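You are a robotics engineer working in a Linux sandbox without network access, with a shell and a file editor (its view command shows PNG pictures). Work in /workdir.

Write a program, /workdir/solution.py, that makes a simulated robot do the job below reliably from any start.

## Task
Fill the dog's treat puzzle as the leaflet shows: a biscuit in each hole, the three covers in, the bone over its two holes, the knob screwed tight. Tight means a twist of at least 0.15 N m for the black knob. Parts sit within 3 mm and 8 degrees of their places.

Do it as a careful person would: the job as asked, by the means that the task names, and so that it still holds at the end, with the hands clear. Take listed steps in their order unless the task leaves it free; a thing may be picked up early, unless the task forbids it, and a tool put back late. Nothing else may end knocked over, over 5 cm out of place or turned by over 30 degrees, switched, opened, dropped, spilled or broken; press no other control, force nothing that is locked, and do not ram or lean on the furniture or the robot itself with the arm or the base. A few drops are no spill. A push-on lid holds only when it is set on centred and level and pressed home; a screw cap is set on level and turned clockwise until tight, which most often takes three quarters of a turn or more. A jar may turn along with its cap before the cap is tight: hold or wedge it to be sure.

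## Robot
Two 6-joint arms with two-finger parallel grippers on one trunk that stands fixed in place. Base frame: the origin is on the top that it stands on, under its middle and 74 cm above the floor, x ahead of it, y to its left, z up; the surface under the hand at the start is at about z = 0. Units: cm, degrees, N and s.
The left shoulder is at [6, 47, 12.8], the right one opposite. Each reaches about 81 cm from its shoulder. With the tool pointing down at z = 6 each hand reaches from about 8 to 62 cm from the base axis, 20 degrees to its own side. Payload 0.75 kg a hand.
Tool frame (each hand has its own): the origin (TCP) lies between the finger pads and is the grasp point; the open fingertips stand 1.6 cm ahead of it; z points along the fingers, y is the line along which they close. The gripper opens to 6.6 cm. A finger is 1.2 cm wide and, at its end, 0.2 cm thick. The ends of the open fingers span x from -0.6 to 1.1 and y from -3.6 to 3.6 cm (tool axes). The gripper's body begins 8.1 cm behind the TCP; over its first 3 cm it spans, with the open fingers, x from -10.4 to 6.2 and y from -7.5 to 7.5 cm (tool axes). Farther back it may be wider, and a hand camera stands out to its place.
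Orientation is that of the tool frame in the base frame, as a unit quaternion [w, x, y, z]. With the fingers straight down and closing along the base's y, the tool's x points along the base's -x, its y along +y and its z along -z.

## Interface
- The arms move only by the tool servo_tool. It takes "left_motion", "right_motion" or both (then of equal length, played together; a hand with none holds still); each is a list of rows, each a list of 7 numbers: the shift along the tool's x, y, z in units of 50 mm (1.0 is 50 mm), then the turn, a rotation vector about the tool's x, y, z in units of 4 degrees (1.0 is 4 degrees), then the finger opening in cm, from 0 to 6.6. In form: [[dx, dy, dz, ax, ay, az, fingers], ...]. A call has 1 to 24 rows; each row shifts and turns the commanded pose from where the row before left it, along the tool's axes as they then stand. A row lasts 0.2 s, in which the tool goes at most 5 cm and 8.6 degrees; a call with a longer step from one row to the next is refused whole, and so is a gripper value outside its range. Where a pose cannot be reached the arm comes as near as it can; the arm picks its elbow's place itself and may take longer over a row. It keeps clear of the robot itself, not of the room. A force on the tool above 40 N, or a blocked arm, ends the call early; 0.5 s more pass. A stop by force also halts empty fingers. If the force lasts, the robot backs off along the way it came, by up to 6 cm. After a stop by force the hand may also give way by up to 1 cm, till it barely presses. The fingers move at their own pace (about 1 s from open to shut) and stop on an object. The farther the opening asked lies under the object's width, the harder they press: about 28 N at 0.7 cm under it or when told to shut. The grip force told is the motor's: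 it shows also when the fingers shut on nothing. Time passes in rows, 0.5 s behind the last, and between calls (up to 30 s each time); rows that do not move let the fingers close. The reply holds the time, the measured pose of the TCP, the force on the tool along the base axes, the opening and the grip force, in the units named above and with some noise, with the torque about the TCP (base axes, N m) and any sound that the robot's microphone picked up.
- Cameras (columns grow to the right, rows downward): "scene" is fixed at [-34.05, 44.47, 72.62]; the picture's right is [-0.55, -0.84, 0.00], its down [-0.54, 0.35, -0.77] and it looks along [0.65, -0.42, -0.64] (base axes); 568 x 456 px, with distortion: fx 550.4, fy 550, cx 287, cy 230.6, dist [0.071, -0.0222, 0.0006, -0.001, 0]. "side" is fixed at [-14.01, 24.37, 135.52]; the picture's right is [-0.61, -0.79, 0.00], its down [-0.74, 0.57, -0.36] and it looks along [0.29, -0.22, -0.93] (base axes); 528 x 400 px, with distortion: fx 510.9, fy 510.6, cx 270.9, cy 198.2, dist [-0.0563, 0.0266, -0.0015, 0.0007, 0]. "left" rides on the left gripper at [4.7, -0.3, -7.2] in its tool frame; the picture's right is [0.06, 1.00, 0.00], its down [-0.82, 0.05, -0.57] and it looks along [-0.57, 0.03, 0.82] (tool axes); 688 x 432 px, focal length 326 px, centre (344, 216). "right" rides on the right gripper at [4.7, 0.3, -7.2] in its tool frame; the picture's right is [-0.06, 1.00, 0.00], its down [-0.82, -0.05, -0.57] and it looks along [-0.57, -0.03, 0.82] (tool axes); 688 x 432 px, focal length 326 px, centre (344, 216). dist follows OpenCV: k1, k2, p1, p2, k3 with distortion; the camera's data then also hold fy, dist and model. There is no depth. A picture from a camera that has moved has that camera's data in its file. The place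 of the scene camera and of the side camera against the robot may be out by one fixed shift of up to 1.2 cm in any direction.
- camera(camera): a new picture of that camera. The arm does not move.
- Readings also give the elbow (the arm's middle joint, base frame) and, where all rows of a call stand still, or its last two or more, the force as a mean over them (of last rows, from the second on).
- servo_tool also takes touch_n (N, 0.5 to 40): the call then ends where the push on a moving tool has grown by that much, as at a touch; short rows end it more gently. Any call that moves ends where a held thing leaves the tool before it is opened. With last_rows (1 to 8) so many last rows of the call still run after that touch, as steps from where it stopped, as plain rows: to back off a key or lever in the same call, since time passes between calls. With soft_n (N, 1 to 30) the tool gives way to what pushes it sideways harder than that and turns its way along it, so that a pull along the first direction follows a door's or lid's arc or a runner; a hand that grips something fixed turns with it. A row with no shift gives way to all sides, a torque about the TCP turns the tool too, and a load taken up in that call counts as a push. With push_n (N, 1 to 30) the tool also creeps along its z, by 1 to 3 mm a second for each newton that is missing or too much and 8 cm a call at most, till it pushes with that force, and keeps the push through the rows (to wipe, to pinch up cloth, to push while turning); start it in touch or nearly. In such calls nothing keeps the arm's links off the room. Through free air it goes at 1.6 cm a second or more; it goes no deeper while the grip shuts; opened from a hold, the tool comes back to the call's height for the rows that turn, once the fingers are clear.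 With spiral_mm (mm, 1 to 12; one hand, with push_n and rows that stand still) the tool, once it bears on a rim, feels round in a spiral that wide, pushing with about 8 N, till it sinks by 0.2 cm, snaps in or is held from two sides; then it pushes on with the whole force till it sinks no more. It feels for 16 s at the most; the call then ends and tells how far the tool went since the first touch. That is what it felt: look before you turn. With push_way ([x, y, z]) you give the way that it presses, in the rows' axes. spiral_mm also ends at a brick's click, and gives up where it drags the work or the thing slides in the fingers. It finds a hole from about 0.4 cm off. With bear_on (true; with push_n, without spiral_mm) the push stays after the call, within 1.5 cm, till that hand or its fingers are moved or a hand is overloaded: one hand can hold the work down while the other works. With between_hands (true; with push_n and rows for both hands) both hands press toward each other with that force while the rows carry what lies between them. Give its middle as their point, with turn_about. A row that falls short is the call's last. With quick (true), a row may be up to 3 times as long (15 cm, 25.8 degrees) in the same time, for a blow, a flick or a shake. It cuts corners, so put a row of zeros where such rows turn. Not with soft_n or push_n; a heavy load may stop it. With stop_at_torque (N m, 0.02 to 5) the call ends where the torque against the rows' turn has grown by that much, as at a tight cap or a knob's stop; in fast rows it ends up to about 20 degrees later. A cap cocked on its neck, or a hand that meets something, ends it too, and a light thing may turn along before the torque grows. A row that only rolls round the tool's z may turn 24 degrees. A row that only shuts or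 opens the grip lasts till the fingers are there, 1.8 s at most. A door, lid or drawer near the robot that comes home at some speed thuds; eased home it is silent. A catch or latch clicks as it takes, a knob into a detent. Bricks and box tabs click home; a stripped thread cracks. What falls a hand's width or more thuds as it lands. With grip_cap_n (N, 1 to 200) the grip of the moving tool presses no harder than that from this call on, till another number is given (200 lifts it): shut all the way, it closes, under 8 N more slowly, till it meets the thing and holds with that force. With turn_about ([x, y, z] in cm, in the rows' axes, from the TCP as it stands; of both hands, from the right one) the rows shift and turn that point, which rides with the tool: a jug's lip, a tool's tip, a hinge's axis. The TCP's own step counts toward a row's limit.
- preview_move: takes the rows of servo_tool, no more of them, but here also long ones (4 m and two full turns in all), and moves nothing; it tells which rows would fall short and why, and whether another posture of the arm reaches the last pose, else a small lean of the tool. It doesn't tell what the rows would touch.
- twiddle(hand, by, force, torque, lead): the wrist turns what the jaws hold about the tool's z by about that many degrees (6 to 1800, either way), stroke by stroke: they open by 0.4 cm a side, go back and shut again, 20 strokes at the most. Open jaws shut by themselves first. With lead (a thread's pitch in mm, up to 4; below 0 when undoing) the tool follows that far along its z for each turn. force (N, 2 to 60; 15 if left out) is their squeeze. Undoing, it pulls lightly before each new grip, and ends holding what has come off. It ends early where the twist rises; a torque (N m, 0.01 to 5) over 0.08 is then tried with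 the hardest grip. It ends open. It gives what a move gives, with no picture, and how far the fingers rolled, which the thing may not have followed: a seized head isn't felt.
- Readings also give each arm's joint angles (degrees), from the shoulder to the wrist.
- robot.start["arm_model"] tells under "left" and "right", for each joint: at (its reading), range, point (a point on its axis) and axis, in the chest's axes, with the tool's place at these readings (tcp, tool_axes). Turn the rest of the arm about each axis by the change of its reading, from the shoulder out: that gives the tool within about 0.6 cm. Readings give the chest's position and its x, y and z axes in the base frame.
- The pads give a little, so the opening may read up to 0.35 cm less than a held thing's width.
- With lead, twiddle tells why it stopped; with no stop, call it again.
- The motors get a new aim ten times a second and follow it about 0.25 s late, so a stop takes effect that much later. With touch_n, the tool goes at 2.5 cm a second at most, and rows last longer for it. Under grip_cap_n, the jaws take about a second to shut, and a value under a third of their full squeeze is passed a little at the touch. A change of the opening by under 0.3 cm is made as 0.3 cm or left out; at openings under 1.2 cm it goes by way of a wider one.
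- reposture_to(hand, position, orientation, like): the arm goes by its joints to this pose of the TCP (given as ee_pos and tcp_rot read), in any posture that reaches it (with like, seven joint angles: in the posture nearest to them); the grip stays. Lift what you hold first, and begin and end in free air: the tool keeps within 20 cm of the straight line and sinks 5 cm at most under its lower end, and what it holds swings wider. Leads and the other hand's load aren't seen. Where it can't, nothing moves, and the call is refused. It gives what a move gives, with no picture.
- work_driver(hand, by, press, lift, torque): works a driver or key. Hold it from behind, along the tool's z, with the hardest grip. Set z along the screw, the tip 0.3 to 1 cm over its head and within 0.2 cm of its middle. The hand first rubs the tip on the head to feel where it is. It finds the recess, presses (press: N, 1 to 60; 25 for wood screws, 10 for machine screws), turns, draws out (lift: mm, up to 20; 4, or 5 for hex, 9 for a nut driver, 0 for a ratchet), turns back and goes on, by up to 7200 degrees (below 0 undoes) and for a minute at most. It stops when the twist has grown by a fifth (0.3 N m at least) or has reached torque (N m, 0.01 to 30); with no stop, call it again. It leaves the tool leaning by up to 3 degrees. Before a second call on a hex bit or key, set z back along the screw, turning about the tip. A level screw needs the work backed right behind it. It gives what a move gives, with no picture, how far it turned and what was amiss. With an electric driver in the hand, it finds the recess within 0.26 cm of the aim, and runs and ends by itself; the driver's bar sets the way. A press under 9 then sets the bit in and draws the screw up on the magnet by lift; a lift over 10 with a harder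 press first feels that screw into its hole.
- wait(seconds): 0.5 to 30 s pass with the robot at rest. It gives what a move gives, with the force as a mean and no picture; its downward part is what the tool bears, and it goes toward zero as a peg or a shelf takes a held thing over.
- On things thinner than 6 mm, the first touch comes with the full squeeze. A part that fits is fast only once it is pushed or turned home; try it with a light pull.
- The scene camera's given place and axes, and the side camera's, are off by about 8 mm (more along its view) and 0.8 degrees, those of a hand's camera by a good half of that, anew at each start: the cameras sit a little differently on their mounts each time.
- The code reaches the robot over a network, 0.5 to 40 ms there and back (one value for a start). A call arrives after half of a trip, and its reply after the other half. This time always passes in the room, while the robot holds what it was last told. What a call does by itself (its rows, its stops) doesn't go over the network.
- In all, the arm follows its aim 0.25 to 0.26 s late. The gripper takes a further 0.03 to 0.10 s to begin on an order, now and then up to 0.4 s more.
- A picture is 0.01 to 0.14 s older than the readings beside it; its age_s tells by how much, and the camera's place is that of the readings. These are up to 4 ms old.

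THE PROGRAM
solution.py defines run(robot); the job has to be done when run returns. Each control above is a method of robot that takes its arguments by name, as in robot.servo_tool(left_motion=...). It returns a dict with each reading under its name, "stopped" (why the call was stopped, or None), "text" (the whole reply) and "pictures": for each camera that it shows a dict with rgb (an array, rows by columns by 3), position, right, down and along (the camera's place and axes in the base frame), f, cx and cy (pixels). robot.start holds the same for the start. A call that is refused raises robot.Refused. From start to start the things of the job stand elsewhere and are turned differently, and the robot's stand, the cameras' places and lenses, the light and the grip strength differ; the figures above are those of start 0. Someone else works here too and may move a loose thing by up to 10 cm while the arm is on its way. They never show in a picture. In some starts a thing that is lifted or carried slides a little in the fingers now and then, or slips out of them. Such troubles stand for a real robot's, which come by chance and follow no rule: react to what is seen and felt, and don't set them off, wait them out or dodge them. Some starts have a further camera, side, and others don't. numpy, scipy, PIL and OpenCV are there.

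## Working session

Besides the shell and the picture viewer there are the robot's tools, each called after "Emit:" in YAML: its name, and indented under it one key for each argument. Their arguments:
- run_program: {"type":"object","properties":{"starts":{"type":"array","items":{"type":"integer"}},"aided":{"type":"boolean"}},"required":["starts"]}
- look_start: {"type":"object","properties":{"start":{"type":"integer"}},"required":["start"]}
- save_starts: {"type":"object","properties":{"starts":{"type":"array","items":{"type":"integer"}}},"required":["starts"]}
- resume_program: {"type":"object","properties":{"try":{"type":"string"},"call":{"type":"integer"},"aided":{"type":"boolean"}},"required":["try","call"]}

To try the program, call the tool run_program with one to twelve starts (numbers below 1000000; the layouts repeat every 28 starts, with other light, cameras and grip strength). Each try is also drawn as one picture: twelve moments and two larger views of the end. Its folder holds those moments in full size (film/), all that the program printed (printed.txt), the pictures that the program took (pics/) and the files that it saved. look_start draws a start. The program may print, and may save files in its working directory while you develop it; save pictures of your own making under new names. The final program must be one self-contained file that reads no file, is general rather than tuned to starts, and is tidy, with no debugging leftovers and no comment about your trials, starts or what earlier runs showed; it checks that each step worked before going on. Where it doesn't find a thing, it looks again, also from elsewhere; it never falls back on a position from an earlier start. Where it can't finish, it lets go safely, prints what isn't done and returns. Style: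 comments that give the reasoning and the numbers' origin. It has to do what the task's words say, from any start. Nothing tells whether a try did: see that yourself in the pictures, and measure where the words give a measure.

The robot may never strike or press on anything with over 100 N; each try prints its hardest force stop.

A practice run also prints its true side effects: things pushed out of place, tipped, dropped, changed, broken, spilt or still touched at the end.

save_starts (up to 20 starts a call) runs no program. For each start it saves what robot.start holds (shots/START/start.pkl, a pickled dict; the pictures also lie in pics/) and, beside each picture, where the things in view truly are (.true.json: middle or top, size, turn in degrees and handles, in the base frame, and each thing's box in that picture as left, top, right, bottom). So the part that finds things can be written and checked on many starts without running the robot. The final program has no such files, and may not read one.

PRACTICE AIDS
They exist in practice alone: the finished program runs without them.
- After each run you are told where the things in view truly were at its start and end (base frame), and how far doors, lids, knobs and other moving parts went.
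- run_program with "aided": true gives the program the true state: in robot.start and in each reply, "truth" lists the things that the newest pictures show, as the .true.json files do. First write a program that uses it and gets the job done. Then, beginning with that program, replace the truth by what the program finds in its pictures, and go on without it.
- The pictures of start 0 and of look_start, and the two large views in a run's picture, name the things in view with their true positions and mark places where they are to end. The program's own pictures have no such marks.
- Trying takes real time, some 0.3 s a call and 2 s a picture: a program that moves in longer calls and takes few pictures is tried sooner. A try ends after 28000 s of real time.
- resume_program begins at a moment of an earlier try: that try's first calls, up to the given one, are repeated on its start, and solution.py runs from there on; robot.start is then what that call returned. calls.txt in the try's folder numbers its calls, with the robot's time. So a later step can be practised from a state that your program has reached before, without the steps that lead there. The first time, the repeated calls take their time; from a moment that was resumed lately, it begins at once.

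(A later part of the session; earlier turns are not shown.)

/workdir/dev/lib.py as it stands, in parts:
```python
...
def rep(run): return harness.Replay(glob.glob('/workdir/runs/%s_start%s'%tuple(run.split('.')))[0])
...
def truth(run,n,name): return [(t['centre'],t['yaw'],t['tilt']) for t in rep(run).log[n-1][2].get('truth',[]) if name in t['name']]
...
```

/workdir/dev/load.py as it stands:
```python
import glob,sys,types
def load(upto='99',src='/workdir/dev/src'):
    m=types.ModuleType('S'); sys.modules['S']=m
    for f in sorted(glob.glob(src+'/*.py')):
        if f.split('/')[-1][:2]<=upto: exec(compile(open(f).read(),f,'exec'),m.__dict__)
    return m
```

```bash
cd /workdir/dev; export OMP_NUM_THREADS=1; python lib.py 017.6:66 017.0:347,355 017.5:84; sed -n '53,62p' ../runs/017_start6/out.txt | sed 's/  */ /g' | cut -c1-170; python -c "
from lib import *
for n in range(66,72): print(n,[x for x in truth('017.6',n,'biscuit') if x[0][2]>1])
print(truth('017.0',347,'board'))"; for n in 0 2 3 5 6; do grep measure_hold ../runs/017_start$n/out.txt | head -8 | awk '{print}' | sed 's/.*hold \[/[/; s/at.*//' | tr -d '\n' | sed 's/  */ /g' | cut -c1-200; echo; done
```

```text
#66 measure_hold _ -> None hold [ 0.26 -0.14 2.35] axis [ 0.56 -0.25 -57.3 ] at [26.84 7.97 4.23|-0.5 1.0] [([26.5, 8.5, 5.0], -57.0, 1)]
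#66 track_board _ -> True [30.82 -1.34 3.46|-90.8 0.0]
#67 settle [26.75 7.92 2.86] 0.10 0.10 [ 0.26 -0.14 2.35] 6 -> True 1 calls miss [-0.06 0.07 -0.07]
#70 settle [26.75 7.92 2.27] 0.20 0.10 [ 0.26 -0.14 2.35] 3 -> False 3 calls miss [-0.1 0.08 -0.4 ]
#70 lower L _ ((-0.60 0.10 6) (-1.20 0.20 3)) -> False 
#72 settle [26.75 7.92 4.46] 0.50 0.40 [ 0.26 -0.14 2.35] -> True 2 calls miss [ 0.02 -0.01 -0.27]
#72 t159 line_up L biscuit under the round cover _
#75 measure_hold _ -> None hold [ 0.24 -0.15 2.39] axis [ 0.57 -0.14 -57.3 ] at [26.95 7.99 8.63|-0.7 0.1] [([26.7, 8.5, 9.4], -58.0, 0)]
#75 track_board _ -> True [30.78 -1.25 3.50|-90.8 0.0]
#77 settle [26.71 8. 4.2 ] 0.10 0.20 [ 0.24 -0.15 2.39] -> True 1 calls miss [ 0.03 -0.06 -0.02]
66 [([26.5, 8.5, 5.0], -57.0, 1)]
67 [([26.6, 8.5, 3.8], -57.0, 2)]
68 [([26.6, 8.5, 3.5], -57.0, 2)]
69 [([26.6, 8.5, 3.5], -57.0, 2)]
70 [([26.6, 8.5, 3.5], -57.0, 3)]
71 [([26.3, 9.0, 3.7], -57.0, 1)]
[([32.6, 2.9, 3.2], -102.0, 0)]
[0.13 0.01 2.43] axis [ -0.2 0.4 -57.3] [0.31 0.02 1.92] axis [ 1.23 0.17 -57.29] [0.16 0.03 2.51] axis [ 0.83 -0.15 -57.29] [0.2 0.02 2.42] axis [ 0.64 -0.16 -57.3 ] [0.08 0.04 2.5 ] axis [ 0.67 -0.4

[ 0.27 -0.03 2.38] axis [ 0.01 -0.4 -57.3 ] [ 0.29 -0.04 2.32] axis [ 0.04 -0.45 -57.3 ] [ 0.26 -0.05 2.33] axis [ 0.03 0.09 -57.3 ] [ 0.28 -0.05 2.29] axis [ -0.12 -0.14 -57.3 ] [ 0.61 -0.03 2.74] ax

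[ 0.24 -0.04 2.49] axis [ 0.72 0.25 -57.29] [ 0.26 -0.04 2.46] axis [ 0.5 0.34 -57.3 ] [ 0.3 -0.02 2.41] axis [ -7.63 -0.03 -56.79] [ 0.33 -0.03 2.37] axis [ -7.97 0.09 -56.74] [ 0.41 -0.02 2.7 ] axis

[0.2 0.03 2.22] axis [ -0.01 0.95 -57.29] [0.2 0.04 2.2 ] axis [ 0.15 0.67 -57.3 ] [0.2 0.06 2.18] axis [ 0.09 -0.54 -57.3 ] [0.24 0.05 2.14] axis [ -0.36 -0.43 -57.3 ] 

[ 0.25 -0.13 2.37] axis [ 0.53 -0.7 -57.29] [ 0.25 -0.14 2.38] axis [ 0.51 -0.41 -57.3 ] [ 0.27 -0.14 2.35] axis [ 0.3 -0.47 -57.3 ] [ 0.26 -0.14 2.35] axis [ 0.56 -0.25 -57.3 ] [ 0.24 -0.15 2.39] axi
```

View /workdir/view/m1.png

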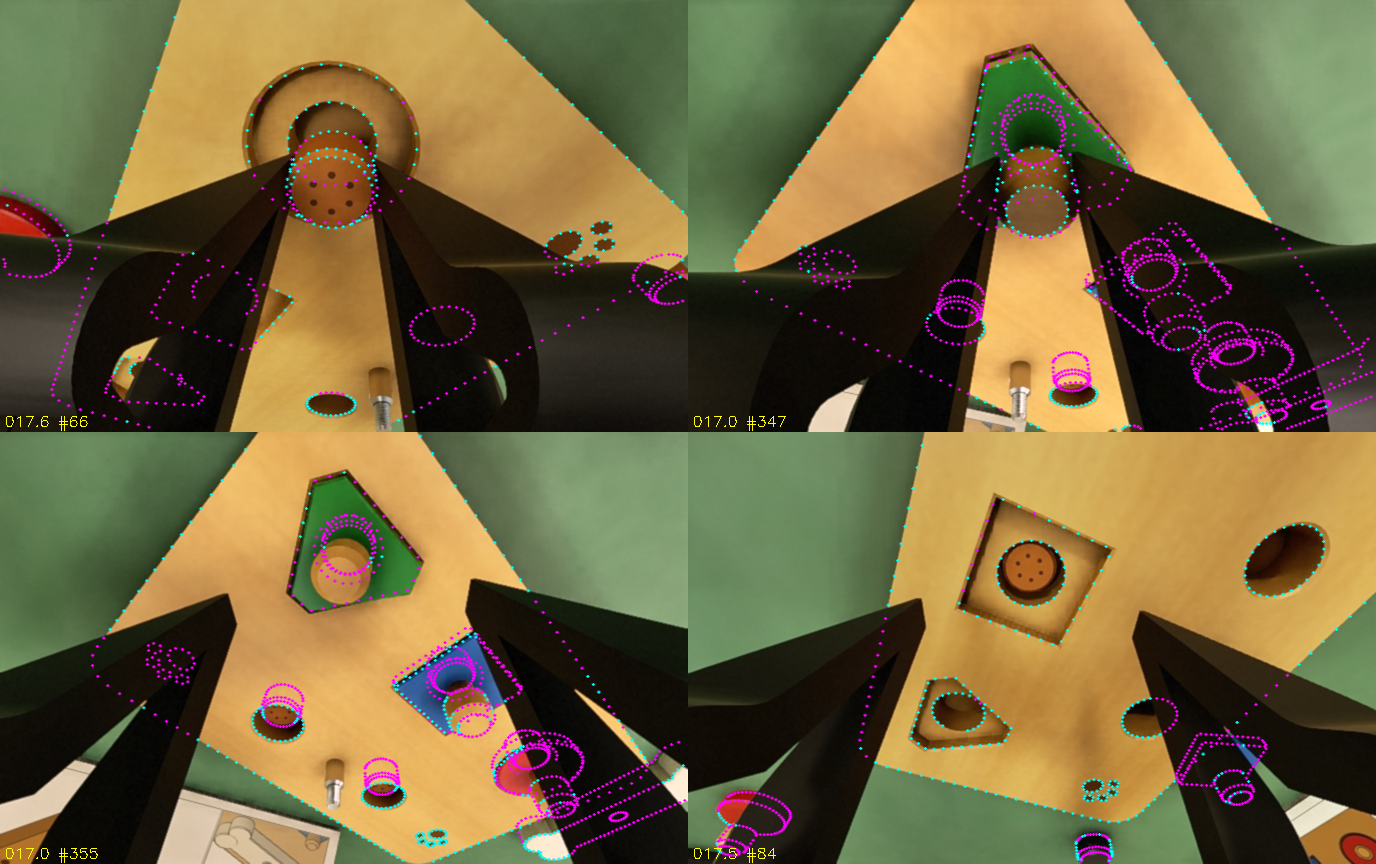

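```bash
cd /workdir/dev; export OMP_NUM_THREADS=1; python -c "
from lib import *
for run,ns in (('017.6',[65,67,68,69,70,79,80,81,82,94,95,96,131,132,133,134,454,455,456,457,458,459]),('017.0',[104,105,106,107,108,348,349,350,351])):
  for n in ns:
    nm,k,o=rep(run).log[n-1]
    if nm!='servo_tool': continue
    s=[a for a in k if 'motion' in a][0][:-7]
    print(n,o[s+'_ee_pos'],o[s+'_force'],o[s+'_wrist_torque'],o[s+'_finger_gap'],[t['foot_top_z'][0:1]+t['centre'][:2] for t in o['truth'] if ('bisc' in t['name'] or 'tria' in t['name']) and t['centre'][2]>2][-1:],np.round(np.sum(k[s+'_motion'],0)[:3]*5,2))
"
```

```text
65 [27.06, 8.09, 5.8] [-5.2, 8.5, -1.5] [-0.09, -0.05, 0.1] 2.27 [[4.2, 26.5, 8.5]] [-0.45  0.16 -0.11]
67 [27.08, 8.05, 4.53] [0.4, -1.1, 2.4] [0.1, 0.06, 0.05] 2.27 [[3.0, 26.6, 8.5]] [ 0.47 -0.09  1.75]
68 [27.1, 8.05, 4.25] [1.4, -3.2, 10.3] [0.26, 0.14, 0.02] 2.27 [[2.6, 26.6, 8.5]] [ 0.09 -0.37  0.64]
69 [27.09, 8.05, 4.26] [0.8, -1.7, 15.9] [0.42, 0.12, 0.03] 2.27 [[2.6, 26.6, 8.5]] [ 0.12 -0.07  0.37]
70 [27.08, 8.07, 4.27] [0.8, 0.0, 19.5] [0.44, 0.08, 0.04] 2.27 [[2.6, 26.6, 8.5]] [ 0.13 -0.06  0.38]
79 [27.1, 8.05, 4.46] [0.5, -1.9, 2.5] [0.07, 0.09, 0.06] 2.27 [[2.9, 26.6, 8.5]] [-0.18  0.31  1.38]
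80 [27.07, 8.1, 4.23] [0.7, -3.4, 11.6] [0.2, 0.04, 0.11] 2.27 [[2.7, 26.6, 8.6]] [-0.01 -0.02  0.58]
81 [27.06, 8.1, 4.23] [-0.4, -0.9, 15.3] [0.31, 0.08, 0.06] 2.27 [[2.7, 26.6, 8.6]] [ 0.   -0.01  0.35]
82 [27.06, 8.11, 4.23] [-2.7, 2.5, 21.1] [0.39, 0.06, 0.09] 2.27 [[2.7, 26.6, 8.6]] [ 0.01 -0.    0.35]
94 [27.11, 8.1, 4.23] [2.1, -2.4, 12.1] [0.25, 0.05, 0.02] 2.27 [[2.7, 26.6, 8.6]] [ 0.05 -0.12  0.8 ]
95 [27.11, 8.1, 4.23] [0.7, 0.6, 16.4] [0.29, -0.01, 0.05] 2.27 [[2.7, 26.6, 8.6]] [-0.02 -0.07  0.37]
96 [27.1, 8.1, 4.23] [-0.3, 2.3, 21.3] [0.4, 0.04, 0.08] 2.27 [[2.7, 26.6, 8.6]] [-0.01 -0.06  0.36]
131 [27.06, 8.07, 4.45] [-5.2, 9.5, -1.1] [-0.04, -0.05, 0.05] 2.27 [[2.8, 26.5, 8.6]] [-0.56  0.13 -0.3 ]
132 [27.18, 7.86, 4.23] [0.9, -4.5, 10.3] [0.21, -0.02, 0.07] 2.27 [[2.6, 26.6, 8.4]] [0.38 0.   1.  ]
133 [27.17, 7.87, 4.23] [0.7, -4.3, 12.2] [0.19, -0.02, 0.03] 2.27 [[2.6, 26.6, 8.4]] [0.21 0.02 0.24]
134 [27.15, 7.89, 4.23] [0.2, -3.4, 14.2] [0.23, -0.07, 0.17] 2.27 [[2.6, 26.6, 8.4]] [0.21 0.01 0.23]
454 [26.34, -0.26, 6.32] [-1.9, -0.6, 2.3] [-0.09, 0.08, -0.08] 2.27 [[4.3, 26.3, -0.7]] [-0.17 -0.71  0.48]
456 [26.53, -0.29, 4.94] [0.0, 2.6, 2.6] [-0.07, 0.09, -0.09] 2.27 [[2.9, 26.5, -0.7]] [-0.06 -0.12  1.41]
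457 [26.54, -0.3, 4.36] [-0.6, -3.3, 1.6] [-0.07, 0.04, 0.04] 2.27 [[2.3, 26.5, -0.7]] [-0.04  0.41  0.44]
458 [26.62, -0.13, 4.58] [-6.2, -12.3, -0.5] [0.11, 0.01, 0.08] 2.27 [[2.5, 26.6, -0.6]] [-0.41  0.14 -0.59]
459 [26.65, -0.04, 4.67] [-3.7, -11.0, -1.2] [0.1, -0.01, 0.01] 2.85 [] [0. 0. 0.]
104 [25.77, -4.96, 5.75] [3.8, -9.8, 0.3] [0.1, 0.03, 0.13] 2.25 [[3.1, 25.8, -5.1]] [0.2  0.57 1.41]
105 [25.78, -4.99, 5.65] [6.9, -13.5, -0.2] [0.1, 0.0, 0.08] 2.25 [[3.0, 25.8, -5.1]] [0.04 0.02 0.04]
106 [25.7, -4.76, 4.6] [5.0, -14.3, -0.3] [0.13, 0.01, 0.1] 2.25 [[1.9, 25.8, -4.9]] [0.08 0.08 0.82]
107 [25.81, -4.99, 5.63] [-6.9, 14.9, -2.0] [-0.03, -0.09, 0.09] 2.25 [[2.9, 25.9, -5.2]] [-0.48  0.01 -0.38]
108 [25.86, -5.15, 5.34] [2.0, -7.5, 3.1] [0.09, 0.01, 0.07] 2.25 [[2.6, 25.9, -5.3]] [0.29 0.01 0.54]
348 [26.03, -4.84, 7.1] [0.4, -0.6, 3.0] [-0.09, -0.02, 0.08] 1.98 [[3.6, 25.7, -4.6]] [-0.06  0.04  0.45]
349 [26.03, -4.84, 6.7] [-0.5, -0.9, 10.0] [-0.18, 0.12, 0.03] 1.98 [[3.2, 25.7, -4.6]] [ 0.05 -0.02  0.92]
350 [26.07, -4.79, 6.43] [1.3, 1.7, 12.8] [-0.13, 0.15, 0.0] 1.98 [[3.2, 25.7, -4.6]] [ 0.06 -0.02  0.52]
351 [26.08, -4.75, 6.21] [1.0, 2.8, 11.6] [-0.12, 0.16, 0.02] 1.98 [[3.2, 25.7, -4.6]] [ 0.09 -0.02  0.25]
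```

```bash
cd /workdir; wc dev/src/*.py; ls dev
```

```text
  146   542  4568 dev/src/10_geometry.py
  154   930  8001 dev/src/20_shapes.py
  136   876  6557 dev/src/25_things.py
  222  1484 11694 dev/src/30_vision.py
  183  1029  8473 dev/src/40_arm.py
   86   505  4399 dev/src/50_calibration.py
  225  1453 12068 dev/src/60_scene.py
  161  1120  8234 dev/src/70_plan.py
  467  2497 22422 dev/src/80_job.py
 1780 10436 86416 total
G.pkl
XS.pkl
XS_old.pkl
__pycache__
bfit0.pkl
bfit1.pkl
boardba.py
colstat.py
dbg.py
ed.py
exp.py
explore_lib.py
geo0.py
harness.py
kin.py
lib.py
load.py
loader.py
loader_exp.py
mkst.py
mont.py
plot.py
src
summ.py
t1.py
t2.py
t3.py
t4.py
t5.py
t6.py
t6b.py
t7.py
u1.py
u10.py
u11.py
u12.py
u13.py
u14.py
u15.py
u16.py
u17.py
u2.py
u3.py
u4.py
u5.py
u6.py
u7.py
u8.py
u9.py
v1.py
v2.py
v3.py
v4.py
v5.py
v6.py
v7.py
v8.py
v9.py
vis.py
xlib.py
```

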